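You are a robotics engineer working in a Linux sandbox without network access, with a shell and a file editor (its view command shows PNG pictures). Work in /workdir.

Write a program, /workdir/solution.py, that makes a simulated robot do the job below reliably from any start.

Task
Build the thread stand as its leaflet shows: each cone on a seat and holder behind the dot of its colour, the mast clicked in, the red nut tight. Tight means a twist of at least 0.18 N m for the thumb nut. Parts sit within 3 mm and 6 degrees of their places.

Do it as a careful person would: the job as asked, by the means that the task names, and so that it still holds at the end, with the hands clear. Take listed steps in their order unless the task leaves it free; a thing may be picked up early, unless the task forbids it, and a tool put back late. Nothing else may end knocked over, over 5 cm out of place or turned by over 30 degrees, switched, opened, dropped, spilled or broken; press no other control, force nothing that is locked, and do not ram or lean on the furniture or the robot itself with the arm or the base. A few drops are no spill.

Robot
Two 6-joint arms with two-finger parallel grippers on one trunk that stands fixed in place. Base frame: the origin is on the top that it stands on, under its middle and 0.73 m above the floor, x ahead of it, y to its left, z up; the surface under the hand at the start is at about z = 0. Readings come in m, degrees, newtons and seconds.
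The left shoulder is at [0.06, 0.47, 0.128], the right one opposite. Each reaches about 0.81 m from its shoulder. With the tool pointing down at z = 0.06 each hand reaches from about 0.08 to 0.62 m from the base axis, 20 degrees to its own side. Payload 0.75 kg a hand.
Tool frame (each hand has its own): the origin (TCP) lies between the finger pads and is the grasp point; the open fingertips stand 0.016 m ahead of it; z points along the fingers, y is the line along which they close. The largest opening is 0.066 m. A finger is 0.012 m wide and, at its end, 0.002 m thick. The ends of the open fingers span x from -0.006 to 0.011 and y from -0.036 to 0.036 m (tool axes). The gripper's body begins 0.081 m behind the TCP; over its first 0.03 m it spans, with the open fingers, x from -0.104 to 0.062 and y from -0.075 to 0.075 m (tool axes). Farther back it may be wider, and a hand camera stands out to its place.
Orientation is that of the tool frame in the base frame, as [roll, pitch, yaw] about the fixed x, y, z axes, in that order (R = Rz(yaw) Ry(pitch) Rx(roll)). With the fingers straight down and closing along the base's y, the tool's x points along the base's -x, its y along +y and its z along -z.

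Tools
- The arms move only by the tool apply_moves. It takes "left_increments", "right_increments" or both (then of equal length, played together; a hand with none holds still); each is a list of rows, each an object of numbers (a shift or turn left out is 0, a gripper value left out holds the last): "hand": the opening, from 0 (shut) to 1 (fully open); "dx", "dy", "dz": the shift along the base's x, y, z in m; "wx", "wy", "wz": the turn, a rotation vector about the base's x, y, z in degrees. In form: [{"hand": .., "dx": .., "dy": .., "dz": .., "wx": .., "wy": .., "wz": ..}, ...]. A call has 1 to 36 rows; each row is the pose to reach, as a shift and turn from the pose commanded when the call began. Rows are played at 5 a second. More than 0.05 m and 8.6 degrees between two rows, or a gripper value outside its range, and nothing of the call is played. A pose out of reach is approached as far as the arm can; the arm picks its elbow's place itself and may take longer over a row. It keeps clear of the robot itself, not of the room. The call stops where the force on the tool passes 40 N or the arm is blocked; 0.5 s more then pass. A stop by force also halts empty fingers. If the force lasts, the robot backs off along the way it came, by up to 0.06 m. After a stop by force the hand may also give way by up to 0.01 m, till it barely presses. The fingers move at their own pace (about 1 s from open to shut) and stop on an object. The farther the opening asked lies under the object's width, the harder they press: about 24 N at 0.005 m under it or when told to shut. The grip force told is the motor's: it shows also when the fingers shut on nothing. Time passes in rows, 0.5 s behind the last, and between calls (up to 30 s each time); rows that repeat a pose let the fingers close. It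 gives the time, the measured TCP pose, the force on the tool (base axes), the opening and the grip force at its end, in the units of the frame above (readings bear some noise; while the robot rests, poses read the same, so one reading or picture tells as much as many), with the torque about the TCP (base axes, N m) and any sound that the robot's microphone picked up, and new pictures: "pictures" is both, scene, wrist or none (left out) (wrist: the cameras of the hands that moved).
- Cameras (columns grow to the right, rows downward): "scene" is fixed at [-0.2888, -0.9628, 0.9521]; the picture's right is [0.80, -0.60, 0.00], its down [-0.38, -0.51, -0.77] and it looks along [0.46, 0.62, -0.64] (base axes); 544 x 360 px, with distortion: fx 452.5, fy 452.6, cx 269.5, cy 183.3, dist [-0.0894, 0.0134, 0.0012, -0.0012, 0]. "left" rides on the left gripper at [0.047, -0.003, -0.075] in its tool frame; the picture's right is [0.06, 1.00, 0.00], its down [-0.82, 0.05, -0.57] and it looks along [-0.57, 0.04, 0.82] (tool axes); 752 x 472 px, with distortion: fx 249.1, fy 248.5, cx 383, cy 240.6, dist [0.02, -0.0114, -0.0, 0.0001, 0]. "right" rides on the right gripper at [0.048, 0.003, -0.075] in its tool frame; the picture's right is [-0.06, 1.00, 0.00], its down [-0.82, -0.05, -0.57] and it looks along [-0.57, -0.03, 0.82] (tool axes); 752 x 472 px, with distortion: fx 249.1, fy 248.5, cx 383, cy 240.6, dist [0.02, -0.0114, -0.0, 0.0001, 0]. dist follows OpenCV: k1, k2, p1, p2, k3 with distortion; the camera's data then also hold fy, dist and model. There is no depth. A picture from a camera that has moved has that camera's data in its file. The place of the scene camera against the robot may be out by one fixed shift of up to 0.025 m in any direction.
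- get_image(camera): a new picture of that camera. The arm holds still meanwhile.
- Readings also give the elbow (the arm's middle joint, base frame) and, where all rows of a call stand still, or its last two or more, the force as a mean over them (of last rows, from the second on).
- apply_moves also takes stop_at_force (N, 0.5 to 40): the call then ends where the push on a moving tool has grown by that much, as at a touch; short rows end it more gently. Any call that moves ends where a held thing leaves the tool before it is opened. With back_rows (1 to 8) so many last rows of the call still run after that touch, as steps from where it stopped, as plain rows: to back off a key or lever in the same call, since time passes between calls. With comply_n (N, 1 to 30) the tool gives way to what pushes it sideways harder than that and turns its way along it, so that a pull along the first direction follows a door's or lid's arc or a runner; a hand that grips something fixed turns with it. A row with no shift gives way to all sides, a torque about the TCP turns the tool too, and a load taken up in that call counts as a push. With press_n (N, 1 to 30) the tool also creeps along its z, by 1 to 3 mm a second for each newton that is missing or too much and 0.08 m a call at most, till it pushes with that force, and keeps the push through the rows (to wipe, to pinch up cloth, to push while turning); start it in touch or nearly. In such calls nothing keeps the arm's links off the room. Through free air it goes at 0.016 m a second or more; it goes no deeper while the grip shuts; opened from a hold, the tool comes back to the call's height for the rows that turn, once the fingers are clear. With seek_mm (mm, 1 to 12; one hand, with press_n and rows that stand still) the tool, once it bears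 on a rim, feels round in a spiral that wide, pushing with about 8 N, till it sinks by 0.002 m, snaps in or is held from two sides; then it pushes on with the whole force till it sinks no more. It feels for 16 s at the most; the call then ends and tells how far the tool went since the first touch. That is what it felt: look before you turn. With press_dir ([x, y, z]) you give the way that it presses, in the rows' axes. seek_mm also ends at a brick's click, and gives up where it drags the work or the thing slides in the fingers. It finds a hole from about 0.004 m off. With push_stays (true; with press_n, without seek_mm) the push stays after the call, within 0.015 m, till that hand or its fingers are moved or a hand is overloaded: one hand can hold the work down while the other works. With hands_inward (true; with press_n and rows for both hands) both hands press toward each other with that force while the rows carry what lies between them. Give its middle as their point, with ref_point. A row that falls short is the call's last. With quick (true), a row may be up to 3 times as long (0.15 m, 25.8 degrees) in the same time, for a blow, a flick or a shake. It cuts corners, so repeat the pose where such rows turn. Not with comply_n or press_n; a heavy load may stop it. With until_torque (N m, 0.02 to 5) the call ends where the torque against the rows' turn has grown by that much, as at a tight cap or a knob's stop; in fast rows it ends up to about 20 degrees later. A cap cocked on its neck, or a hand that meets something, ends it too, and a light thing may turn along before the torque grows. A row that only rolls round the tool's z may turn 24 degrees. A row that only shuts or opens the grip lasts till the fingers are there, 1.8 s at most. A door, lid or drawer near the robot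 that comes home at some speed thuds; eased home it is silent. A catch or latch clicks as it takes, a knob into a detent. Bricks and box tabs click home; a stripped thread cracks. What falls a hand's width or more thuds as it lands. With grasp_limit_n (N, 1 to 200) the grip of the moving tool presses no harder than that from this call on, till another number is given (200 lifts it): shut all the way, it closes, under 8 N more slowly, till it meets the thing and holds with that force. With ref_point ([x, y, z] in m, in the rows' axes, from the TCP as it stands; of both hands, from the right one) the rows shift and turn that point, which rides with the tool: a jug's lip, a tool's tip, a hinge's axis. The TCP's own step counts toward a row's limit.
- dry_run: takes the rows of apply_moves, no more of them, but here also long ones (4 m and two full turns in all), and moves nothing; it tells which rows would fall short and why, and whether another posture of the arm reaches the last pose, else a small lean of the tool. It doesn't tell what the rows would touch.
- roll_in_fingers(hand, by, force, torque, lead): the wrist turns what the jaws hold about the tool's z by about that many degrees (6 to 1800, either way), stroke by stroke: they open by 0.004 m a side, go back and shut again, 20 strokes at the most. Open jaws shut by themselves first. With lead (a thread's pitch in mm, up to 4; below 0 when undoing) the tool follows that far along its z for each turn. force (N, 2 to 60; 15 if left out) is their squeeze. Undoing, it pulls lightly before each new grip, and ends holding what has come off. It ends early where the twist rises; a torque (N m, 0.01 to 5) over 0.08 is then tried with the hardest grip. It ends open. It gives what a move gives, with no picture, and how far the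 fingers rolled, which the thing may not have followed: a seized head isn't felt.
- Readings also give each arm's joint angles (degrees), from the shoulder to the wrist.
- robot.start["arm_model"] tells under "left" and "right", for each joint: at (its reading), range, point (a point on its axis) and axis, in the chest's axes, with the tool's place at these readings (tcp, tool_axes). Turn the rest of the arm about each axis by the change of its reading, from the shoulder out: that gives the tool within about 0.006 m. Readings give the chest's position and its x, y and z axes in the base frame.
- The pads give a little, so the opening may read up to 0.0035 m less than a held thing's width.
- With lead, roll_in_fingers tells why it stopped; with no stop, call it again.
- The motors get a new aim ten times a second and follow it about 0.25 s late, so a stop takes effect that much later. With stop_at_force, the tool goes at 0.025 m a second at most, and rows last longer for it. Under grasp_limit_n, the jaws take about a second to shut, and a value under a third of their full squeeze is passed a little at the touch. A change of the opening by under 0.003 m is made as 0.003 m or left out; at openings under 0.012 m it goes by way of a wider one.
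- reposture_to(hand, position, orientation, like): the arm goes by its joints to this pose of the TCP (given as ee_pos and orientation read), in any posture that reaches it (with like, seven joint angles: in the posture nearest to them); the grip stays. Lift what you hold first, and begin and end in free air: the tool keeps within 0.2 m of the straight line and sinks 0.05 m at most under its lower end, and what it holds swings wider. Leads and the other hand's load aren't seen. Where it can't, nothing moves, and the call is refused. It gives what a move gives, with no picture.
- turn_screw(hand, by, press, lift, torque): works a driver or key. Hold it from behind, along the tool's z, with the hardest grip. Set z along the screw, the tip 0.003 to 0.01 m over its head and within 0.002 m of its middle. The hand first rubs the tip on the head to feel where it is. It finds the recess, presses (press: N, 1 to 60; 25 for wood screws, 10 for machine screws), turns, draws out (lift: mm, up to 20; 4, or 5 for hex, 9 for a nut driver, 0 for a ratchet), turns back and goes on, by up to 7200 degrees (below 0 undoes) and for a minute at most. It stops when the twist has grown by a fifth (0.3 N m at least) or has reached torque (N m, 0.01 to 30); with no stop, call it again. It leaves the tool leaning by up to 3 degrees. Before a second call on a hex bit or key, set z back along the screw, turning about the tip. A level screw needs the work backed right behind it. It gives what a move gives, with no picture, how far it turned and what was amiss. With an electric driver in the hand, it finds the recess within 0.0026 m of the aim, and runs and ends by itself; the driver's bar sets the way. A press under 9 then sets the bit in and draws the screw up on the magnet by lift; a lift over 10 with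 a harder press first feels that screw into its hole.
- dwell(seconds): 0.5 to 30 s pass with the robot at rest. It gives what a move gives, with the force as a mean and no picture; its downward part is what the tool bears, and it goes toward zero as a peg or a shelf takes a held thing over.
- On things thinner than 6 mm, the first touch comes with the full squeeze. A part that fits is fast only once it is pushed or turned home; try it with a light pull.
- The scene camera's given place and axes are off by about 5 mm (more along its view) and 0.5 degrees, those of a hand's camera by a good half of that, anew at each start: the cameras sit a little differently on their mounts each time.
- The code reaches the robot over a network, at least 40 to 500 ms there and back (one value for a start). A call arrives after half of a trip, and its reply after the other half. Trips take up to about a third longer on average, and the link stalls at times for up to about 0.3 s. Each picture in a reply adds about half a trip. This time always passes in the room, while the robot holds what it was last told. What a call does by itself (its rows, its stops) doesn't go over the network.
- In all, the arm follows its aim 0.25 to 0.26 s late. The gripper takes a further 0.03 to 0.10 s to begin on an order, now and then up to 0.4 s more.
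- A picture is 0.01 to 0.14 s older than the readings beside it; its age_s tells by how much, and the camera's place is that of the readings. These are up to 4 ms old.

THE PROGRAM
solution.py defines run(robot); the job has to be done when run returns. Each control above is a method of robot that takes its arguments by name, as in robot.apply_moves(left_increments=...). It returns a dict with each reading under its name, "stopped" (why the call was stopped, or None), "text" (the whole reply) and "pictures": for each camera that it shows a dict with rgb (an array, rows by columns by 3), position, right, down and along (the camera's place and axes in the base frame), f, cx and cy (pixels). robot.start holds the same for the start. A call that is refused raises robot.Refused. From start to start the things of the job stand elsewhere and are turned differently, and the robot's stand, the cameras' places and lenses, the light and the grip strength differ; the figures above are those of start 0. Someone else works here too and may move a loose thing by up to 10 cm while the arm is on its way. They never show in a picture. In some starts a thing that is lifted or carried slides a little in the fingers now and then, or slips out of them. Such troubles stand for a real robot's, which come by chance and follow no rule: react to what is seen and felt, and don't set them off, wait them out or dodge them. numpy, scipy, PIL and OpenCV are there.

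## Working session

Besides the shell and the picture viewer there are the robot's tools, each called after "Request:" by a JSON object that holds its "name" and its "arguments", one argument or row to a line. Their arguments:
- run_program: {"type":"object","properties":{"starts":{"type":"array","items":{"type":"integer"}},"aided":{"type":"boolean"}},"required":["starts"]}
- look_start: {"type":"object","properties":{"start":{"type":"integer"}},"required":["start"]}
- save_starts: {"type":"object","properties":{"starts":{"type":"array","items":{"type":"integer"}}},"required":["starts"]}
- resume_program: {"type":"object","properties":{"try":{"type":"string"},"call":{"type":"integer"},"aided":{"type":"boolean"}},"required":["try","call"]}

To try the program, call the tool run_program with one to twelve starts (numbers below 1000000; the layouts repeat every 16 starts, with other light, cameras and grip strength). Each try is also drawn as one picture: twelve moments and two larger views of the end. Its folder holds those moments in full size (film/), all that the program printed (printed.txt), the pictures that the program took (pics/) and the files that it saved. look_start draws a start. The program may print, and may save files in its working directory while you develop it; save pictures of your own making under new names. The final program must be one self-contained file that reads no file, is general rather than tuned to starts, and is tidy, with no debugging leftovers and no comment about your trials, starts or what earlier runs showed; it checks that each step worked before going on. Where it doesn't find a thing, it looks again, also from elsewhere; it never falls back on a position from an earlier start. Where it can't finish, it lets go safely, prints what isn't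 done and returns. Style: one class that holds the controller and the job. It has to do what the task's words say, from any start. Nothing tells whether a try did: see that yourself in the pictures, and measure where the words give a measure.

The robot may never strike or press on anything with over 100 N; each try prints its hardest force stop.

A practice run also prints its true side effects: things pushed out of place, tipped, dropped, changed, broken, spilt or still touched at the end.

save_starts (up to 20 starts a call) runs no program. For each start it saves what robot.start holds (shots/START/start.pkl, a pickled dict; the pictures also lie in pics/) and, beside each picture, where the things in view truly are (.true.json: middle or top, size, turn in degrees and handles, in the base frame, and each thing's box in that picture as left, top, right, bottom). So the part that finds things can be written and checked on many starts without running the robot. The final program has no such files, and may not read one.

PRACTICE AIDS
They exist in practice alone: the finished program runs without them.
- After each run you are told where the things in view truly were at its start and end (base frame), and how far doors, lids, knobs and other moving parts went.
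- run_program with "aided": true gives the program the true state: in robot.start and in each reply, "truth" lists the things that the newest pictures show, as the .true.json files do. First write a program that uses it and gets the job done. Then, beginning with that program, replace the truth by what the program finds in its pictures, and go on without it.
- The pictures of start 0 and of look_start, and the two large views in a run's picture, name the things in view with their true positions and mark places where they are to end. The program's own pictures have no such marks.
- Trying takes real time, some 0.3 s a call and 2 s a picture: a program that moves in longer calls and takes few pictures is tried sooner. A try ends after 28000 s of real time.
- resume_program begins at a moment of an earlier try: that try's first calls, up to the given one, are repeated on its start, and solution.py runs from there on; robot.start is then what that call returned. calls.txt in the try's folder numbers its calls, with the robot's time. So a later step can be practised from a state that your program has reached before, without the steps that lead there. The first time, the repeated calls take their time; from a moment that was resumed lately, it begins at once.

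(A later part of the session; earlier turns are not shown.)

```bash
cd /workdir && cat src/00_head.py src/10_geo.py src/40_arm.py
```

```text
"""Builds the thread stand with two arms and their hand cameras.

The parts are found by fitting their known outlines to the pictures.  The screwed-down base
plate serves as a gauge, against which each arm's readings are calibrated.
"""
import itertools
from types import SimpleNamespace as Record

import cv2
import numpy as np
from scipy.optimize import least_squares
from scipy.sparse.csgraph import dijkstra
from scipy.spatial import ConvexHull
from scipy.spatial.transform import Rotation

MM, DEG = 1e-3, np.pi / 180

# The arm.  Joints: waist, shoulder, elbow, roll, pitch, spin.
SHOULDER = {"left": np.array([0.06, 0.47, 0.128]), "right": np.array([0.06, -0.47, 0.128])}
UPPER_ARM, FOREARM, HAND_LENGTH = 0.30584, 0.30, 0.1997
JOINT_AXES = (2, 1, 1, 0, 1, 0)
JOINT_LOW = np.array([-150, -150, 20, -120, 18, -162]) * DEG
JOINT_HIGH = np.array([150, -14, 155, 120, 120, 162]) * DEG
LINK_WEIGHTS = ((1, (0.15, 0, 0), 7.8), (2, (0.15, 0, 0), 7.8), (6, (0, 0, -0.12), 6.9))
FRICTION_LEAD = np.array([0.14, 0.42, 0.42, 0.1, 0.16, 0.14]) * DEG
LEAD_PER_LOAD = np.array([0, 0.12, 0, 0, 0, 0]) * DEG
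SAG_PER_LOAD = np.array([0, 0.21, 0.1, 0.7, 0.7, 0]) * DEG
SHOULDER_GUARD = 0.082  # the robot keeps the gripper's body this far from its own shoulder
TOUCH = 14  # N upward: more than the joints' friction makes the force read in free air
FULL_OPENING = 0.066
PAD = np.array([2.5, 0, 9.0]) * MM
PARKED = {"left": (0.22, 0.33, 0.30), "right": (0.27, -0.45, 0.30)}
LEANS = np.array([0, 10, 20, 30, 40, -12]) * DEG
LEANS_AFTER_FALL = np.array([0, 20, -20, 40, 50, -45, 70, -70, 90, -90, 115, -115, 135, -135]) * DEG
STEEP_LEAN = 35 * DEG  # beyond it, a push tilts the wrist and so jams the part on its pin
HOVER = 10 * MM
NUDGES = ((0, 0), (0, 0), (2, 0), (-2, 0), (0, 2), (0, -2), (4, 0), (-4, 0), (6.5, 0), (-6.5, 0))  # mm

# One finger in mm: along the tool's x, outward from its pad, along the tool's z.
FINGER_HULLS = (
    ((9, 0, 17), (-1, 0, 17), (9, 2, 17), (-1, 2, 17), (-21, 4, -40), (-20, 4, -58), (20, 29, -41),
     (4, 28, -72), (18, 2, -35)),
    ((25, 23, -42), (25, 36.5, -43), (23, 29, -51), (14, 31, -69), (-9, 29, -71), (-21, 7, -64),
     (20, 3.5, -40)))
FINGER_EDGE = ((13.87, 15.1, -11.63), (8.86, 0.31, 16.82), (-1.02, -0.12, 15.66), (-21, 5.38, -39.78))

# The stand, in its plate's frame: x ahead, y along the pins, z up from the table.
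PLATE_TOP, PIN_TOP, SOCKET_TOP = 11.8 * MM, 80 * MM, 41 * MM
PIN_Y = np.array([134.3, 52.1, -52.1, -134.3]) * MM
DOT_X, DOT_RADIUS = -42.5 * MM, 9.5 * MM
MAST_FOOT = 10.5 * MM  # above the table, while the mast waits in its wooden block
PITCH, THREAD_LENGTH = 1.25 * MM, 7 * MM
TIGHT = 0.32  # N m, well above the 0.18 asked for
CONE_COLOURS = ("yellow", "green", "purple", "pink")
KIT = (*(("cone", colour, 1) for colour in CONE_COLOURS), ("seat", "black", 4), ("holder", "white", 4),
       ("nut", "red", 1), ("collar", "brass", 1), ("bar", "grey", 1), ("mast in block", "wood", 1))

# Ranges of log(R/G), log(B/G) and G, with the table's wood as the white reference.
WOOD, OVEREXPOSED = np.array([200.0, 148.0, 85.0]), 250
COLOURS = {
    "yellow": ((0.1, 0.55), (-9, -0.8), (50, 999)),
    "green": ((-9, -0.2), (-9, 0.1), (25, 999)),
    "purple": ((0.15, 9), (0.15, 9), (0, 999)),
    "pink": ((0.3, 0.95), (-0.15, 0.15), (45, 999)),
    "red": ((0.62, 9), (-0.5, 0.0), (0, 999)),
    "brass": ((0.15, 0.7), (-9, -0.7), (0, 999)),
    "black": ((-0.2, 0.25), (-0.38, 0.2), (0, 115)),
    "grey": ((-0.15, 0.2), (-0.33, 0.15), (70, 230)),
    "white": ((-0.15, 0.2), (-0.38, 0.15), (100, 999)),
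    "steel": ((-0.2, 0.2), (-0.4, 0.25), (35, 999)),
    "wood": ((0.16, 0.6), (-0.95, -0.33), (30, 999)),
}
# ---------------------------------------------------------------- geometry

def turn(axis, angle):
    """4x4 rotation(s) about the axis 0, 1 or 2."""
    angle = np.asarray(angle, float)
    m = np.zeros(angle.shape + (4, 4))
    i, j = (axis + 1) % 3, (axis + 2) % 3
    m[..., axis, axis] = m[..., 3, 3] = 1
    m[..., i, i] = m[..., j, j] = np.cos(angle)
    m[..., j, i] = np.sin(angle)
    m[..., i, j] = -m[..., j, i]
    return m


def shift(x=0.0, y=0.0, z=0.0):
    """4x4 translation(s)."""
    offset = np.stack(np.broadcast_arrays(x, y, z), -1)
    m = np.tile(np.eye(4), offset.shape[:-1] + (1, 1))
    m[..., :3, 3] = offset
    return m


def inverse(m):
    return np.linalg.inv(m)


def apply(m, points):
    return points @ np.swapaxes(m[..., :3, :3], -1, -2) + (m[..., None, :3, 3] if m.ndim > 2 else m[:3, 3])


def from_twist(twist):
    m = shift(*twist[:3])
    m[:3, :3] = Rotation.from_rotvec(twist[3:]).as_matrix()
    return m


def to_twist(m):
    return np.r_[m[:3, 3], Rotation.from_matrix(m[:3, :3]).as_rotvec()]


def difference(a, b):
    """Shift and rotation vector, in the outer axes, that lead from pose b to pose a."""
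    return np.r_[a[:3, 3] - b[:3, 3], Rotation.from_matrix(a[:3, :3] @ b[:3, :3].T).as_rotvec()]


def moved(m, step):
    """The pose m shifted and turned about its own origin by a step in the outer axes."""
    return shift(*m[:3, 3]) @ from_twist(step) @ shift(*-m[:3, 3]) @ m


def yaw_of(m):
    return np.arctan2(m[1, 0], m[0, 0])


def pointing(yaw, lean):
    """Tool orientation: fingers down, then swung by lean toward the heading yaw."""
    return turn(2, yaw) @ turn(1, np.pi - np.asarray(lean))


# ---------------------------------------------------------------- arm kinematics

def link_frames(side, q):
    """Frames of the six joints and of the tool, shape (..., 7, 4, 4)."""
    frame, frames = shift(*SHOULDER[side]), []
    for j, (axis, length) in enumerate(zip(JOINT_AXES, (0, 0, UPPER_ARM, FOREARM, 0, 0))):
        frame = frame @ shift(length) @ turn(axis, q[..., j])
        frames.append(frame)
    frames.append(frame @ shift(HAND_LENGTH) @ turn(1, np.pi / 2))
    return np.stack(frames, -3)


def forward(side, q):
    return link_frames(side, q)[..., 6, :, :]


def joints_for(side, tool):
    """Elbow-up joint angles for the tool pose(s); NaN where out of reach."""
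    wrist = tool[..., :3, 3] - HAND_LENGTH * tool[..., :3, 2] - SHOULDER[side]
    cosine = ((wrist ** 2).sum(-1) - UPPER_ARM ** 2 - FOREARM ** 2) / (2 * UPPER_ARM * FOREARM)
    elbow = np.arccos(np.where(np.abs(cosine) < 1, cosine, np.nan))
    waist = np.arctan2(wrist[..., 1], wrist[..., 0])
    shoulder = (-np.arctan2(wrist[..., 2], np.hypot(wrist[..., 0], wrist[..., 1]))
                - np.arctan2(FOREARM * np.sin(elbow), UPPER_ARM + FOREARM * cosine))
    w = turn(1, -shoulder - elbow) @ turn(2, -waist) @ tool @ turn(1, -np.pi / 2)
    return np.stack([waist, shoulder, elbow, np.arctan2(w[..., 1, 0], -w[..., 2, 0]),
                     np.arccos(np.clip(w[..., 0, 0], -1, 1)), np.arctan2(w[..., 0, 1], w[..., 0, 2])], -1)


def gravity_load(q):
    """Rough torque (N m) that the arm's own weight puts on each joint."""
    frames = link_frames("left", q)
    load = np.zeros(q.shape)
    for link, place, weight in LINK_WEIGHTS:
        point = frames[..., link, :3, :] @ np.r_[place, 1]
        for j in range(1, min(link, 4) + 1):
            lever, axis = point - frames[..., j, :3, 3], frames[..., j, :3, JOINT_AXES[j]]
            load[..., j] += weight * (axis[..., 1] * lever[..., 0] - axis[..., 0] * lever[..., 1])
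    return load


def friction(q):
    """How far each joint's aim has to lead it before it moves."""
    return FRICTION_LEAD + LEAD_PER_LOAD * np.abs(gravity_load(q))
class Unfinished(Exception):
    """The job can't go on."""


class Setback(Exception):
    """A step has to be begun anew."""


class ThreadStandBuilder:
    """The controller of both arms, and the job."""

    def __init__(self, robot):
        self.robot = robot
        self.random = np.random.default_rng(0)
        self.arms = {side: self.new_arm(side, robot.start) for side in SHOULDER}
        self.fixtures = [thing("arm base", shift(*at[:2])) for at in SHOULDER.values()]
        self.fixtures.append(thing("camera pole", shift()))
        self.parts, self.sightings, self.sites = [], [], []
        self.plate = self.block = self.leaflet = self.dot_colours = self.current = None
        self.clicked = False
        self.floor = 0.24  # the hands stay above the tallest part until all are found

    # ------------------------------------------------------------ the arms' state

    def new_arm(self, side, reply):
        picture = reply["pictures"][side]
        lens = np.array([[picture["f"], 0, picture["cx"]], [0, picture["fy"], picture["cy"]], [0, 0, 1]])
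        size = picture["rgb"].shape[1::-1]
        arm = Record(side=side, held=None, errors=np.zeros(15), wood=WOOD, finger_views=[],
                     focal=np.diag(lens)[:2], centre=lens[:2, 2], cameras=[],
                     straighten=cv2.initUndistortRectifyMap(lens, np.array(picture["dist"], float), None, lens, size,
                                                            cv2.CV_32FC2)[0])
        self.take_readings(arm, reply)
        self.forget_command(arm)
        camera, axes = shift(*picture["position"]), np.transpose([picture[k] for k in ("right", "down", "along")])
        camera[:3, :3] = Rotation.from_matrix(axes).as_matrix()
        arm.mount = arm.told_mount = inverse(forward(side, arm.q)) @ camera
        return arm

    def take_readings(self, arm, reply):
        pose = shift(*reply[arm.side + "_ee_pos"])
        pose[:3, :3] = Rotation.from_euler("xyz", reply[arm.side + "_orientation"], degrees=True).as_matrix()
        arm.q, arm.opening = joints_for(arm.side, pose), reply[arm.side + "_width"]
        arm.borne = reply[arm.side + "_contact_force"][2] > TOUCH
        sounds = str(reply.get("heard"))
        if "snap" in sounds or "pop" in sounds:  # the mast's catch takes, or lets go
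            self.clicked = sounds.rfind("snap") > sounds.rfind("pop")

    @staticmethod
    def joint_errors(errors, q):
        return errors[:6] + gravity_load(q) * np.r_[0, errors[[6, 7, 8, 8]], 0]

    def tool(self, arm, q=None, errors=None):
        """The true pose of the tool at the joint readings q."""
        q, errors = arm.q if q is None else q, arm.errors if errors is None else errors
        return forward(arm.side, q + self.joint_errors(errors, q)) @ from_twist(errors[9:])

    def solve(self, arm, tool):
        """The joint readings at which the tool truly has this pose; NaN where it can't."""
        q = joints_for(arm.side, tool @ inverse(from_twist(arm.errors[9:])))
        q = q - self.joint_errors(arm.errors, q - arm.errors[:6])
        return np.where(((JOINT_LOW < q) & (q < JOINT_HIGH)).all(-1, keepdims=True), q, np.nan)

    # ------------------------------------------------------------ moving

    def command(self, arm, poses, opening=None, **options):
        """Sends the poses, as the robot reckons them, in as few calls as it takes."""
        for first in range(0, len(poses), 36):
            rows = [dict(zip(("dx", "dy", "dz", "wx", "wy", "wz"),
                             (difference(pose, arm.command) / [1, 1, 1, DEG, DEG, DEG]).tolist()))
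                    for pose in poses[first:first + 36]]
            if opening is not None:
                rows[0]["hand"] = float(np.clip(opening / FULL_OPENING, 0, 1))
            reply = self.robot.apply_moves(**{arm.side + "_increments": rows}, **options)
            self.take_readings(arm, reply)
            arm.command = poses[first + len(rows) - 1]
            if reply["stopped"]:
                self.forget_command(arm)
                break
        self.feel_grip(arm)
        return reply

    def feel_grip(self, arm):
        """Notices from the fingers' opening that the held part has slipped out."""
        if arm.held and arm.opening < arm.held.part.shape.width - 7 * MM:
            part, pose, arm.held = arm.held.part, arm.held.pose, None
            part.pose, part.lost = self.tool(arm) @ pose, True
            raise Setback(f"the {part.kind} slipped out of the fingers")

    def play(self, arm, path, opening=None, touching=False, **options):
        """Plays joint angles as rows, each led by what sag and friction will take away."""
        aims, lead, previous = [], arm.lead, arm.q
        for q in path:
            most = friction(q)
            lead = (lead + most * (q - previous) / (0.06 * DEG)).clip(-most, most)
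            aims.append(q - SAG_PER_LOAD * gravity_load(q) + lead)
            previous = q
        poses = [arm.command]
        for goal in forward(arm.side, np.array(aims)):
            start, step = poses[-1], difference(goal, poses[-1])
            pieces = int(max(np.linalg.norm(step[:3]) / 0.045, np.linalg.norm(step[3:]) / (8 * DEG))) + 1
            poses += [moved(start, step * k / pieces) for k in range(1, pieces + 1)]
        before, arm.lead = arm.q, lead
        reply = self.command(arm, poses[1:], opening, **options)
        if not touching and not reply["stopped"]:
            balanced = arm.q - SAG_PER_LOAD * gravity_load(arm.q)
            implied = joints_for(arm.side, arm.command) - balanced
            arm.lead = np.where(np.abs(arm.q - before) > 0.3 * DEG, lead, implied.clip(-most, most))
            arm.command = forward(arm.side, balanced + 0.8 * arm.lead + 0.2 * implied)
        return reply

    @staticmethod
    def forget_command(arm):
        """After a stop, the robot's aim is the one that holds the arm where it stands."""
        arm.lead = np.zeros(6)
        arm.command = forward(arm.side, arm.q - SAG_PER_LOAD * gravity_load(arm.q))

    def slide(self, arm, goal, pace=0.015, **options):
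        """Moves the tool on a straight line, by pace a row."""
        start = self.tool(arm)
        step = difference(goal, start)
        count = int(max(np.linalg.norm(step[:3]), 0.2 * np.linalg.norm(step[3:])) / pace) + 1
        path = self.solve(arm, np.array([moved(start, step * k / count) for k in range(1, count + 1)]))
        path = path[np.isfinite(path[:, 0])]
        return self.play(arm, np.vstack([path, path[-1:]]) if len(path) else [arm.q], **options)

    def settle(self, arm, goal, across=0.7 * MM, along=1.5 * MM, tries=4):
        """Corrects the tool's pose until the readings agree with the goal; eases off if it bears on something."""
        for attempt in range(tries + 1):
            error = difference(goal, self.tool(arm))
            if arm.borne and error[2] < 0:
                dbg('BORNE', error / [MM, MM, MM, DEG, DEG, DEG])
                self.slide(arm, shift(z=1.5 * MM - error[2]) @ goal)
                return True
            if np.linalg.norm(error[:2]) < across and abs(error[2]) < along and np.linalg.norm(error[3:]) < 0.8 * DEG:
                return True
            if attempt < tries:
                self.slide(arm, goal)
        return False

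    def press(self, arm, lead):
        """Pushes down by a lead of the shoulder alone, which leaves the hand upright, and rocks against a jam."""
        leads, phases = np.zeros((24, 6)), np.arange(16) * np.pi / 4
        leads[:, 1] = np.interp(np.arange(24), (0, 2, 19, 22), (DEG, lead, lead, DEG))
        leads[3:19, 0], leads[3:19, 4] = 0.4 * DEG * np.cos(phases), DEG * np.sin(phases)
        arm.lead = friction(arm.q) * [0, 1, 0, 0, 0, 0]
        self.command(arm, forward(arm.side, arm.q - SAG_PER_LOAD * gravity_load(arm.q) + leads))

    def draw_up(self, arm, height):
        """Raises the hand; at the end of the arm's reach, it has to lean outward as it rises."""
        goal, axis = shift(z=height) @ self.tool(arm), np.array([np.sin(arm.q[0]), -np.cos(arm.q[0]), 0])
        goals = np.array([moved(goal, np.r_[0, 0, 0, lean * DEG * axis]) for lean in range(0, 13, 2)])
        self.slide(arm, goals[np.isfinite(self.solve(arm, goals)[:, 0]).argmax()], 0.01)

    def set_opening(self, arm, opening):
        """Moves only the fingers, and goes on where a stop has halted them; tells whether they got there."""
        row = {"hand": float(np.clip(opening / FULL_OPENING, 0, 1))}
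        for _ in range(3):
            reply = self.robot.apply_moves(**{arm.side + "_increments": [row, row]})
            self.take_readings(arm, reply)
            if not reply["stopped"]:
                return True
            self.forget_command(arm)
        return False

    # ------------------------------------------------------------ keeping clear

    def obstacles(self, *but):
        """The things whose places are known, but for the given ones."""
        but += tuple(arm.held.part for arm in self.arms.values() if arm.held)
        return [t for t in [*self.fixtures, self.plate, self.block, self.leaflet, *self.parts]
                if t and not t.lost and not any(t is other for other in but)]

    def room(self, points, *but):
        """How far the points are from the nearest thing."""
        return np.min([distance_to(t.shape, apply(inverse(t.pose), points)) for t in self.obstacles(*but)], axis=0)

    @staticmethod
    def balls(arm, q):
        frames = link_frames(arm.side, q + arm.errors[:6])
        return np.stack([frames[..., link, :3, :] @ np.r_[at, 1] for link, at, _ in BALLS], -2)

    def gaps(self, arm, q, opening, obstacles, load=None):
        """For each row of q, the gaps to the table, to the other arm, to the own shoulder and to each solid near by."""
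        carried = both_fingers(FINGER_POINTS, opening)
        if load:
            carried = np.vstack([carried, apply(load.pose, load.part.shape.skin)])
        balls, sizes = self.balls(arm, q), np.array([ball[2] for ball in BALLS])
        points = np.concatenate([balls, apply(self.tool(arm, q), carried)], 1)
        radii = np.r_[sizes, np.zeros(len(carried))]
        other, = (a for a in self.arms.values() if a is not arm)
        theirs = np.vstack([self.balls(other, other.q), self.tool(other)[:3, 3]])
        apart = np.linalg.norm(balls[:, :, None] - theirs, axis=3) - sizes[:, None] - np.r_[sizes, 0.07]
        hand = np.r_[[ball[0] == 6 for ball in BALLS], np.ones(len(carried), bool)]
        inward = np.linalg.norm((balls - SHOULDER[arm.side]).clip((-9, -9, 0)), axis=2) - sizes
        columns = [(points[..., 2] - radii)[:, hand].min(1) - self.floor, apart.min((1, 2)) - 0.03,
                   2 * (inward[:, hand[:len(sizes)]].min(1) - SHOULDER_GUARD)]
        for obstacle in obstacles:
            for corners, planes in zip(obstacle.shape.corners, obstacle.shape.planes):
                corners = apply(obstacle.pose, corners)
                low, high = corners.min(0) - 0.025, corners.max(0) + 0.025
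                rows, at = np.nonzero((points[..., 1] + radii > low[1]) & (points[..., 1] - radii < high[1])
                                      & (points[..., 0] + radii > low[0]) & (points[..., 0] - radii < high[0])
                                      & (points[..., 2] - radii < high[2]))
                if len(rows):
                    planes = planes @ inverse(obstacle.pose)
                    distances = (points[rows, at] @ planes[:, :3].T + planes[:, 3]).max(1) - radii[at]
                    columns.append(np.full(len(q), 0.025))
                    np.minimum.at(columns[-1], rows, distances)
        return np.transpose(columns)

    def joint_line(self, arm, a, b, pace):
        step = difference(*self.tool(arm, np.array([b, a])))
        count = int(max(np.linalg.norm(step[:3]), 0.2 * np.abs(b - a).max(), 0.2 * np.linalg.norm(step[3:])) / pace) + 1
        return np.linspace(a, b, count + 1)[1:]

    def via_poses(self, arm, ends):
        """Joint angles over, behind, round and between the two ends of a way."""
        tools, steps = self.tool(arm, ends), np.array([0.02, 0.045, 0.075, 0.11, 0.15, 0.2, 0.25])[:, None]
        between = self.tool(arm, ends[0] + self.random.uniform(0, 1, (60, 1)) * (ends[1] - ends[0]))
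        between = shift(*self.random.uniform((-0.14, -0.12, 0), (0.06, 0.12, 0.22), (60, 3)).T) @ between
        around = self.tool(arm, ends + self.random.normal(0, 10 * DEG, (12, 2, 6)))
        poses = [shift(z=steps) @ tools, tools @ shift(z=-steps[::2]), between, around]
        vias = self.solve(arm, np.vstack([group.reshape(-1, 4, 4) for group in poses]))
        return vias[np.isfinite(vias[:, 0])]

    def route(self, arm, goal, opening, margin, height):
        """The shortest way that, away from its ends, keeps the margin to all things and the height; or None."""
        obstacles, ends = self.obstacles(), np.array([arm.q, goal])
        at_ends = self.gaps(arm, ends, opening, obstacles, arm.held) - 3 * MM

        def clear(q):
            away = self.tool(arm, q)[:, None, :3, 3] - self.tool(arm, ends)[:, :3, 3]
            room = (at_ends.min(1) + 0.25 * np.linalg.norm(away, axis=2)).min(1).clip(max=margin)
            lift = (at_ends[:, 0] - 0.01 + 0.8 * np.linalg.norm(away[..., :2], axis=2)).min(1).clip(max=height)
            gaps = self.gaps(arm, q, opening, obstacles, arm.held)
            return (gaps.min(1) > room) & (gaps[:, 0] > np.minimum(lift, np.inf if height else room))

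        vias = self.via_poses(arm, ends)
        nodes = np.vstack([ends, vias[clear(vias)]])
        places = self.tool(arm, nodes)[:, :3, 3]
        lengths = (np.linalg.norm(places[:, None] - places, axis=2) + 0.01
                   + 0.08 * np.abs(nodes[:, None] - nodes).max(2))
        checked = set()
        for _ in range(150):
            total, before = dijkstra(lengths, indices=1, return_predecessors=True)
            if not np.isfinite(total[0]):
                break
            way = [0]
            while way[-1] != 1:
                way.append(before[way[-1]])
            for a, b in zip(way, way[1:]):
                if (a, b) not in checked and not clear(self.joint_line(arm, nodes[a], nodes[b], 0.012)).all():
                    lengths[a, b] = lengths[b, a] = np.inf
                    break
                checked.add((a, b))
            else:
                return nodes[way]
        return None

    def travel(self, arm, goal, opening=None, height=0.0):
        """Goes to the joint angles round all obstacles, at the height if it can; tells whether it got there."""
        demands = ((0.016, height), (0.016, height / 2), (0.01, 0), (0.01, 0), (0.005, 0))
        for demand in demands if np.isfinite(goal).all() else ():
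            way = self.route(arm, goal, max(arm.opening, opening or 0), *demand)
            if way is not None:
                legs = [self.joint_line(arm, a, b, 0.02 if arm.held else 0.028) for a, b in zip(way, way[1:])]
                path = np.vstack([rows for leg in legs for rows in (leg, leg[-1:])])
                return not self.play(arm, path, opening)["stopped"]
        return False

    def parking(self, arm):
        return self.solve(arm, shift(*PARKED[arm.side]) @ pointing(0, 0))

    def park(self, arm):
        if np.abs(arm.q - self.parking(arm)).max() > 5 * DEG:
            self.travel(arm, self.parking(arm))

    def engage(self, arm):
        """Gets the other arm out of this one's way."""
        for other in self.arms.values():
            if other is not arm:
                self.park(other)
```

```bash
cd /workdir && cat src/70_handle.py
```

```text
    # ------------------------------------------------------------ taking a part

    def locate(self, view, part):
        """Updates the part's pose from the view, also if it has been moved a little; tells whether it shows."""
        upright = part.pose[2, 2] > 0.998
        if upright and part.kind == "mast":  # its flanks mirror the table, and their false edges would twist it
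            rough = self.match([view], part, spread_of(8, 8, 0.2, 0.1, 0.1, 0.05), (14, 9, 6, 4)).pose
            fit = self.match([view], thing("mast", rough), spread_of(3, 3, 1, 0.4, 0.4, 4), (3, 2, 2), [part])
        else:
            height, tilt = (3, 0.6) if upright else (4, 4)
            fit = self.match([view], part, spread_of(8, 8, height, tilt, tilt, 6), (14, 9, 6, 4, 3, 2))
        dbg('locate', part.kind, round(fit.quality, 2), difference(fit.pose, part.pose) / [MM, MM, MM, DEG, DEG, DEG])
        if fit.quality < 0.65 and self.find_moved(view, part, 0.14, max(fit.quality + 0.05, 0.5)):
            return True
        if fit.quality > 0.45:
            part.pose = fit.pose
        return fit.quality > 0.45

    def grip(self, part, plan):
        """Takes hold of the part, after making sure from close by of where it is."""
        arm, opening = plan.arm, min(part.shape.width + 0.022, FULL_OPENING)
        self.engage(arm)
        tool = part.pose @ plan.grasp
        rise, contact = self.approach_height(part, tool), apply(plan.grasp, PAD)
        hover = shift(z=rise) @ tool
        part.failures.append((arm.side, plan.lean))
        if not self.travel(arm, self.solve(arm, hover), opening, max(0.13, hover[2, 3] - 0.025)):
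            raise Setback(f"the way to the {part.kind} is barred")
        for height in (rise - 0.024, 2 * MM):
            before = part.pose
            part.lost = not self.locate(self.look(arm), part)
            change = difference(part.pose @ shift(*contact), before @ shift(*contact))
            change[3:] *= (0, 0, part.shape.turns > 0 or abs(part.pose[2, 2]) < 0.7)
            if (part.lost or np.linalg.norm(change[:2]) > 0.012 or abs(change[5]) > 10 * DEG
                    or part.pose[:3, 2] @ before[:3, 2] < np.cos(12 * DEG)):
                part.failures.pop()
                raise Setback(f"the {part.kind} is not where it was")
            change[:3] = apply(part.pose, contact) - apply(tool, PAD)
            tool = moved(tool @ shift(*PAD), change) @ shift(*-PAD)
            self.slide(arm, shift(z=height) @ tool, 0.008)
        if not self.settle(arm, tool, 1.6 * MM, 1.8 * MM, 2):
            self.settle(arm, tool, 2.5 * MM, 3 * MM, 3)
        dbg('at grasp', difference(self.tool(arm), tool) / [MM, MM, MM, DEG, DEG, DEG])
        shut = np.linalg.norm(difference(self.tool(arm), tool)[:3]) < 9 * MM and self.set_opening(arm, 0)
        dbg('width', arm.opening * 1000)
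        if not shut or abs(arm.opening - part.shape.width) > 6 * MM:
            self.set_opening(arm, opening)
            self.slide(arm, shift(z=rise) @ tool)
            raise Setback(f"the fingers missed the {part.kind}")
        arm.held = Record(part=part, pose=inverse(self.tool(arm)) @ part.pose)

    def lift(self, arm):
        """Raises the held part clear of what it stood in or on, and looks how it is held."""
        part = arm.held.part
        rises = [self.site_pose(site)[2, 3] + site.depth + HOVER - part.pose[2, 3]
                 for site in self.sites if self.is_over(part, site)]
        rise = max([0.04 if part.kind == "mast" else 0.02] + [rise for rise in rises if rise < 0.09])
        self.slide(arm, shift(z=rise) @ self.tool(arm), 0.008)
        self.check_hold(self.look(arm))

    def is_over(self, part, site):
        return np.linalg.norm((part.pose - self.site_pose(site))[:2, 3]) < 0.012

    def check_hold(self, view, others=()):
        """Finds how the held part sits between the fingers."""
        held = view.arm.held
        held.part.pose = view.tool @ held.pose
        pads, play = view.tool @ shift(*PAD), 0.8
        if held.part.kind == "collar":  # it is so low that only the fingers' tips hold it
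            pads, play = pads @ shift(z=6 * MM), 2.5
        fit = fit_outline([view], [held.part], spread_of(play, 1, play, 0.5, 0.7, 0.7), pads, others, (5, 4, 3, 2))
        if fit.support < 0.6:
            first, most = fit.support, {"mast": 45, "collar": 90, "nut": 72}.get(held.part.kind, 18)
            for swing, sunk in itertools.product(np.arange(-most, most + 1, 4.5) * DEG, (0, 0.007, 0.014)):
                slip = shift(z=-sunk) @ pads @ turn(1, swing) @ inverse(pads)
                slid = Record(shape=held.part.shape, pose=slip @ held.part.pose)
                wide = fit_outline([view], [slid], spread_of(3, 1.5, 3, 1, 3, 1.5), pads, others, (12, 7, 4, 2))
                wide.support -= 0.1 * abs(swing) + 2 * sunk
                fit = wide if wide.support > max(first + 0.08, fit.support) and wide.count > 20 else fit
            dbg('wide', round(first, 2), round(fit.support, 2))
        dbg('in hand', round(fit.support, 2), fit.count, to_twist(inverse(view.tool) @ fit.pose @ inverse(held.pose)) / [MM, MM, MM, DEG, DEG, DEG])
        if fit.support > 0.4:
            held.pose = inverse(view.tool) @ fit.pose
        if held.part.kind == "mast":
            self.sight_foot(view)

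    @staticmethod
    def sight_foot(view):
        """Tilts the held mast about the pads, so that its foot lies at the first edge down its plain face."""
        held = view.arm.held
        eye = apply(inverse(held.pose), view.arm.mount[:3, 3])
        facing = turn(2, np.round(np.arctan2(eye[1], eye[0]) / (np.pi / 2)) * np.pi / 2)
        edge = apply(held.pose @ facing, np.array([(8, y, 0) for y in range(-4, 5)]) * MM)
        tilts = shift(*PAD) @ turn(1, np.arange(-7, 7, 0.1) * DEG) @ shift(*-PAD)
        pixels = project(view, apply(view.tool @ tilts, edge))[0]
        strength = np.linalg.norm(gradients(view, pixels)[1].mean(1), axis=1)
        peaks = (strength[1:-1] > np.maximum(strength[:-2], strength[2:])) & (strength[1:-1] > 5)
        dbg('foot', (np.flatnonzero(peaks) - 69) / 10, strength[1:-1][peaks], strength[:40].max())
        if peaks.any() and lookup(view.clear, pixels[:peaks.argmax() + 2]).all():
            held.pose = tilts[peaks.argmax() + 1] @ held.pose

    # ------------------------------------------------------------ putting it in place

    def seen_site(self, view, site):
        """The site's pose as this view shows it."""
        seen = self.sight_plate(view) if site.base is self.plate else None
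        if site.base is self.plate: dbg('plate', None if seen is None else (seen @ site.offset - self.site_pose(site))[:3, 3] * 1000)
        return self.site_pose(site) if seen is None else seen @ site.offset

    def sight_mast(self, view):
        """Updates the pose of the standing mast and of what sits on it."""
        top = [site.part for site in self.sites[12:] if site.part]
        others = self.obstacles(*top) + self.in_hand(view)
        stud = top[0].pose @ shift(z=0.19)
        fit = fit_outline([view], top, spread_of(3, 3, 1.5, 0.25, 0.25, 1), stud, others, (10, 7, 5, 3, 2))
        dbg('mast', round(fit.support, 2), fit.count, difference(fit.pose @ shift(z=0.2), top[0].pose @ shift(z=0.2)) / [MM, MM, MM, DEG, DEG, DEG])
        if fit.support > 0.45:
            change = shift(*difference(fit.pose @ shift(z=0.19), stud)[:3])
            for part in top:
                part.pose = change @ part.pose

    def peek(self, arm, hover):
        """Looks at the mast's top from beside the hover pose, where the held part doesn't hide it."""
        across = (0.025, -0.025) if arm.held.part.kind == "bar" else (0, 0.02, -0.02)
        for offset in itertools.product((-0.028, -0.015), across):
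            q = self.solve(arm, shift(*hover[:2, :2] @ offset) @ hover)
            if np.isfinite(q[0]) and self.travel(arm, q):
                return self.sight_mast(self.look(arm))

    def align(self, arm, site):
        """Brings the held part just over the site's mouth; gives the pose that it is to have there."""
        part, above = arm.held.part, shift(z=site.depth + HOVER)
        cost, home = self.best_delivery(arm, part, arm.held.pose, site)
        if np.isfinite(cost) and site.base and site.base.kind == "mast":
            self.peek(arm, above @ home)
            home = shift(*(self.site_pose(site) - home @ arm.held.pose)[:3, 3]) @ home
        if not (np.isfinite(cost) and self.travel(arm, self.solve(arm, above @ home))):
            raise Setback(f"the way to the {part.kind}'s place is barred")
        for _ in range(4):
            view = self.look(arm)
            self.check_hold(view)
            pose, held = self.seen_site(view, site), view.tool @ arm.held.pose
            step = 2 * np.pi / (part.shape.turns or 3600)
            pose = pose @ turn(2, step * np.round(yaw_of(inverse(pose) @ held) / step))
            error = difference(above @ pose, held)
            dbg('align', error / [MM, MM, MM, DEG, DEG, DEG])
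            if np.linalg.norm(error[:2]) < 2.5 * MM and abs(error[2]) < 4 * MM and np.linalg.norm(error[3:]) < 2 * DEG:
                break
            self.slide(arm, above @ self.delivering(part.shape, pose, arm.held.pose), 0.008)
        return pose

    def lower(self, arm, home, depth):
        """Lowers the held part through the site's mouth; tells whether it went all the way.

        The part counts as blocked where the arm trails its aim by more than it gives under a light push.
        """
        self.settle(arm, shift(z=depth + 3 * MM) @ home, 0.6 * MM, 2 * MM, 3)
        dbg('mouth', difference(self.tool(arm), shift(z=depth + 3 * MM) @ home) / [MM, MM, MM, DEG, DEG, DEG])
        give = np.clip(0.05 * ((home[:3, 3] - SHOULDER[arm.side])[:2] ** 2).sum(), 6.5 * MM, 15 * MM)
        aim = max(depth - 0.011, 0)
        while True:
            self.slide(arm, shift(z=aim) @ home, 0.007 if aim == 0 and depth > 0.04 else 0.003, touching=True)
            level = self.tool(arm)[2, 3] - home[2, 3]
            dbg('lowered', difference(self.tool(arm), shift(z=aim) @ home) / [MM, MM, MM, DEG, DEG, DEG], round(aim * 1000))
            if level < 2.5 * MM or level - aim > give:
                if level > np.clip(0.6 * depth, 4.5 * MM, 7.5 * MM): dbg('BLOCKED', round(level * 1000))
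                return level < np.clip(0.6 * depth, 4.5 * MM, 7.5 * MM)
            aim = 0 if aim > 0 and level < depth - 0.007 else aim - 0.005

    def has_taken(self, arm, site):
        """Whether the lowered part is truly in: the mast has to click, and the collar may have swivelled aside."""
        if site.kind == "collar":
            self.check_hold(self.look(arm), [site.base])
            return (self.tool(arm) @ arm.held.pose)[2, 2] > np.cos(25 * DEG)
        return site.kind != "mast" or self.click(arm)

    def click(self, arm):
        """Pushes the mast home unless it is in its catch; tells whether it was heard to snap in."""
        for lead in (3.3, 4.3, 5.3, 6.3):
            if not self.clicked:
                self.press(arm, lead * DEG)
                dbg('press', lead, apply(self.tool(arm), arm.held.pose[:3, 3]) * 1000, self.clicked)
        return self.clicked

    def turning(self, arm, stud, step):
        """The joint path that turns the tool about the stud in such steps, as far as it can go."""
        angles = step * np.arange(46)
        now = inverse(stud) @ self.tool(arm) @ arm.held.pose
        sink = min(now[2, 3], 0) + angles * PITCH / (2 * np.pi)  # a pull on the nut would draw the mast out
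        nuts = stud @ shift(z=sink if step < 0 else 0) @ turn(2, yaw_of(now) + angles)
        path = self.solve(arm, nuts @ inverse(arm.held.pose))[1:]
        path = path[:np.argmin(np.r_[np.abs(np.diff(path, axis=0, prepend=[arm.q])).max(1) < 25 * DEG, False])]
        others = [t for t in self.obstacles() if t.kind not in ("mast", "bar", "collar")]
        return path[:np.argmin(np.r_[self.gaps(arm, path, 0.045, others).min(1) > 0.008, False])]

    @staticmethod
    def twist(arm, reply):
        """The torque against clockwise turning, as the wrist's last joint bears it."""
        return -np.dot(reply[arm.side + "_moment"], forward(arm.side, arm.q)[:3, 2])

    def wring(self, arm, nut, drag):
        """Turns the seated nut on in small steps; gives the greatest twist that it bore beyond the drag."""
        twists = [0, 0]
        for q in self.turning(arm, nut, -3 * DEG)[:8]:
            twists.append(self.twist(arm, self.play(arm, [q, q], touching=True)) - drag)
            dbg('tight', round(twists[-1], 2), round(arm.q[5] / DEG))
            if min(twists[-2:]) > TIGHT:
                break
        return np.minimum(twists[1:], twists[:-1]).max()

    def turn_back(self, arm, nut):
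        """Lets go of the nut, turns the hand back as far as it goes and grips anew; tells whether it could."""
        self.set_opening(arm, SHAPES["nut"].width + 0.012)
        path = self.turning(arm, nut, 7 * DEG)
        if len(path):
            if self.play(arm, path)["stopped"]:
                return False
            self.settle(arm, self.tool(arm, path[-1]), 1.5 * MM, 3 * MM, 2)
        self.set_opening(arm, 0)
        self.feel_grip(arm)
        return True

    def tighten(self, arm, site):
        """Screws the held nut down the stud, stroke by stroke; tells whether it got tight."""
        drag, twists, lead = [], [0], 0.0
        for _ in range(45):
            nut = self.site_pose(site) @ shift(z=max(THREAD_LENGTH - lead, 0) - MM)
            path = self.turning(arm, nut, -7 * DEG)[:-2]
            if len(path):
                reply = self.play(arm, path, touching=True, until_torque=0.15)
                dbg('turn', len(path), apply(self.tool(arm), arm.held.pose[:3, 3]) * 1000, round(arm.q[5] / DEG), reply[arm.side + '_contact_force'], round(self.twist(arm, reply), 2), reply[arm.side + '_width'])
                if reply["stopped"]:
                    twists.append(self.wring(arm, nut, max(np.median(drag or [0]), 0.06)))
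                else:
                    drag.append(self.twist(arm, reply))
                    lead += 7 * DEG * len(path) * PITCH / (2 * np.pi)
            if not self.click(arm):
                break
            if max(twists) > TIGHT or sum(twist > 0.8 * TIGHT for twist in twists) > 2:
                return True
            if lead > 2.2 * THREAD_LENGTH or not self.turn_back(arm, nut):
                break
        return False

    def release(self, arm, pose):
        """Lets go of the held part, which now has this pose, and draws the fingers clear of it."""
        part, arm.held = arm.held.part, None
        part.pose = pose
        self.set_opening(arm, min(part.shape.width + 0.011, FULL_OPENING))
        self.draw_up(arm, self.approach_height(part, self.tool(arm)) - 0.01)

    def insert(self, arm, site):
        """Brings the held part onto the site, feeling round if need be."""
        part = arm.held.part
        short = {"nut": THREAD_LENGTH, "mast": 2 * MM}.get(site.kind, 0)
        for ahead, aside in np.array(NUDGES) * MM:
            home = self.delivering(part.shape, shift(z=short) @ self.align(arm, site), arm.held.pose)
            x, y = home[:2, 1]
            home = shift(aside * x + ahead * y, aside * y - ahead * x) @ home
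            if self.lower(arm, home, site.depth - short) and self.has_taken(arm, site):
                return
            self.slide(arm, shift(z=site.depth - short + HOVER) @ home, 0.008)
        raise Setback(f"the {part.kind} does not go in")

    def leave(self, arm, site):
        """Fastens the held part on the site if it is the nut, lets go and looks whether it sits there."""
        part = arm.held.part
        fast = site.kind != "nut" or self.tighten(arm, site)
        if site.kind == "nut": dbg('TIGHT', fast)
        self.release(arm, self.site_pose(site))
        part.failures = []
        part.lost = not self.sits(arm, part, site)
        if part.lost or not fast:
            raise Setback(f"the {part.kind} does not sit " + ("in its place" if part.lost else "tight"))
        if site.kind != "table":
            part.placed, site.part = True, part
            if site.base is self.plate:
                self.calibrate()

    def sits(self, arm, part, site):
        """Looks whether the part sits on the site; in doubt, also from elsewhere."""
        across, heights = 3 if site.kind == "table" else 0.6, []
        for attempt in range(3):
            view = self.next_view(arm, part.pose[None, :3, 3], np.ones(1)) if attempt else self.look(arm)
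            part.pose = pose = self.seen_site(view, site)
            fit = self.match([view], part, spread_of(across, across, 4, 0.2, 0.2, 2), (8, 5, 3, 2))
            dbg('placed', round(fit.quality, 2), difference(fit.pose, pose) / [MM, MM, MM, DEG, DEG, DEG])
            part.pose = self.site_pose(site)
            if fit.quality > 0.4:
                heights.append(fit.pose[2, 3] - pose[2, 3])
                if abs(np.median(heights)) < (3 if site.kind == "nut" else 6) * MM:
                    return True
        return False

    def set_aside(self, arm):
        """Puts the held part down on a free place near by; upright, unless the hand can't do that."""
        part, here = arm.held.part, self.tool(arm)[:3, 3]
        sites = self.table_sites(part, here)[:120:3] + self.lying_sites(part, here)
        costs = np.array([self.best_delivery(arm, part, arm.held.pose, site)[0] for site in sites])
        if not np.isfinite(costs).any():
            raise Unfinished(f"there is no room to put the {part.kind} down")
        site = sites[costs.clip(5).argmin()]
        self.insert(arm, site)
        self.leave(arm, site)

    def let_down(self, arm):
        """Lowers the held part onto whatever is under it, and lets go."""
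        path = self.solve(arm, shift(z=-np.arange(0, 0.3, 0.004)) @ self.tool(arm))
        path = path[np.isfinite(path[:, 0])]
        free = self.gaps(arm, path, arm.opening, self.obstacles(), arm.held).min(1) > 0
        self.play(arm, [arm.q, *path[:np.argmin(np.r_[free, False])]], touching=True)
        self.release(arm, self.tool(arm) @ arm.held.pose)

    # ------------------------------------------------------------ the job

    def install(self, site, early):
        """Takes a fitting part to the site or a step nearer to it; tells whether that was the last step.

        Before the site's turn, the part is only brought out of a place where it would get hemmed in.
        """
        self.current = part = self.part_for(site)
        if part.lost:
            self.search(part)
        there = self.is_over(part, site) and part.pose[2, 2] > 0.99
        height = part.pose[2, 3] - self.site_pose(site)[2, 3]
        if there and abs(height) < 4 * MM and site.kind != "nut" and (site.kind != "mast" or self.clicked):
            part.pose, part.placed, site.part = self.site_pose(site), True, part
            return True
        threaded = there and site.kind == "nut" and abs(height) < THREAD_LENGTH - MM
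        plan = threaded and self.cheapest(part, site) or self.plan(part, site)
        if not (early and plan.site is site):
            dbg('PLAN', part.kind, part.pose[:2, 3] * 1000, plan.arm.side, round(plan.lean / DEG), round(plan.cost, 2), plan.site.kind)
            self.grip(part, plan)
            if not threaded:
                self.lift(plan.arm)
                self.insert(plan.arm, plan.site)
            self.leave(plan.arm, plan.site)
        return plan.site is site

    def work_at(self, site, early=False):
        """Fills the site, beginning anew after each setback."""
        for _ in range(12):
            try:
                for arm in self.arms.values():
                    if arm.held:
                        self.set_aside(arm)
                if site.part or self.install(site, early):
                    return
            except Setback as setback:
                dbg('SETBACK', setback)
                print(f"Starting the step anew: {setback}.")
        raise Unfinished(f"the {site.kind} could not be put in place")

    def lay_out_sites(self):
        """The places of the parts, in the leaflet's order."""
        def site(kind, colour, base, offset, mouth):
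            return Record(kind=kind, colour=colour, base=base, offset=offset, depth=mouth - offset[2, 3], part=None)

        for kind, height in (("seat", 0), ("holder", 11 * MM), ("cone", 11 * MM)):
            colours = self.dot_colours if kind == "cone" else [None] * len(PIN_Y)
            self.sites += [site(kind, colour, self.plate, shift(0, y, PLATE_TOP + height), PIN_TOP)
                           for y, colour in zip(PIN_Y, colours)]
        mast, = (part for part in self.parts if part.kind == "mast")
        self.sites += [site("mast", None, self.plate, shift(z=PLATE_TOP + 0.4 * MM), SOCKET_TOP),
                       site("bar", None, mast, shift(z=164.5 * MM) @ turn(2, np.pi / 2), 201 * MM),
                       site("collar", None, mast, shift(z=176.5 * MM), 201 * MM),
                       site("nut", None, mast, shift(z=186.5 * MM), 201 * MM)]
        for rank, place in enumerate(self.sites):
            place.rank = rank

    def withdraw(self):
        """Puts down what is still held, and takes the hands out of the way."""
        for arm, step in itertools.product(self.arms.values(), (self.set_aside, self.let_down, self.park)):
            try:
                if arm.held or step == self.park:
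                    step(arm)
            except (Setback, Unfinished, self.robot.Refused) as trouble:
                print(f"While clearing the {arm.side} hand: {trouble}.")

    def build(self):
        try:
            self.survey()
            self.lay_out_sites()
            for site in self.sites[:8]:
                self.work_at(site)
            for site in self.sites[12:]:
                self.work_at(site, early=True)
            for site in self.sites[8:]:
                self.work_at(site)
            print("The thread stand is built.")
        except (Unfinished, self.robot.Refused) as trouble:
            dbg('UNFINISHED', trouble)
            left = [" ".join(filter(None, (site.colour, site.kind))) for site in self.sites if site.part is None]
            print(f"Not finished: {trouble}. Not in place: {', '.join(left) or 'all parts'}.")
        self.withdraw()


def run(robot):
    ThreadStandBuilder(robot).build()
```

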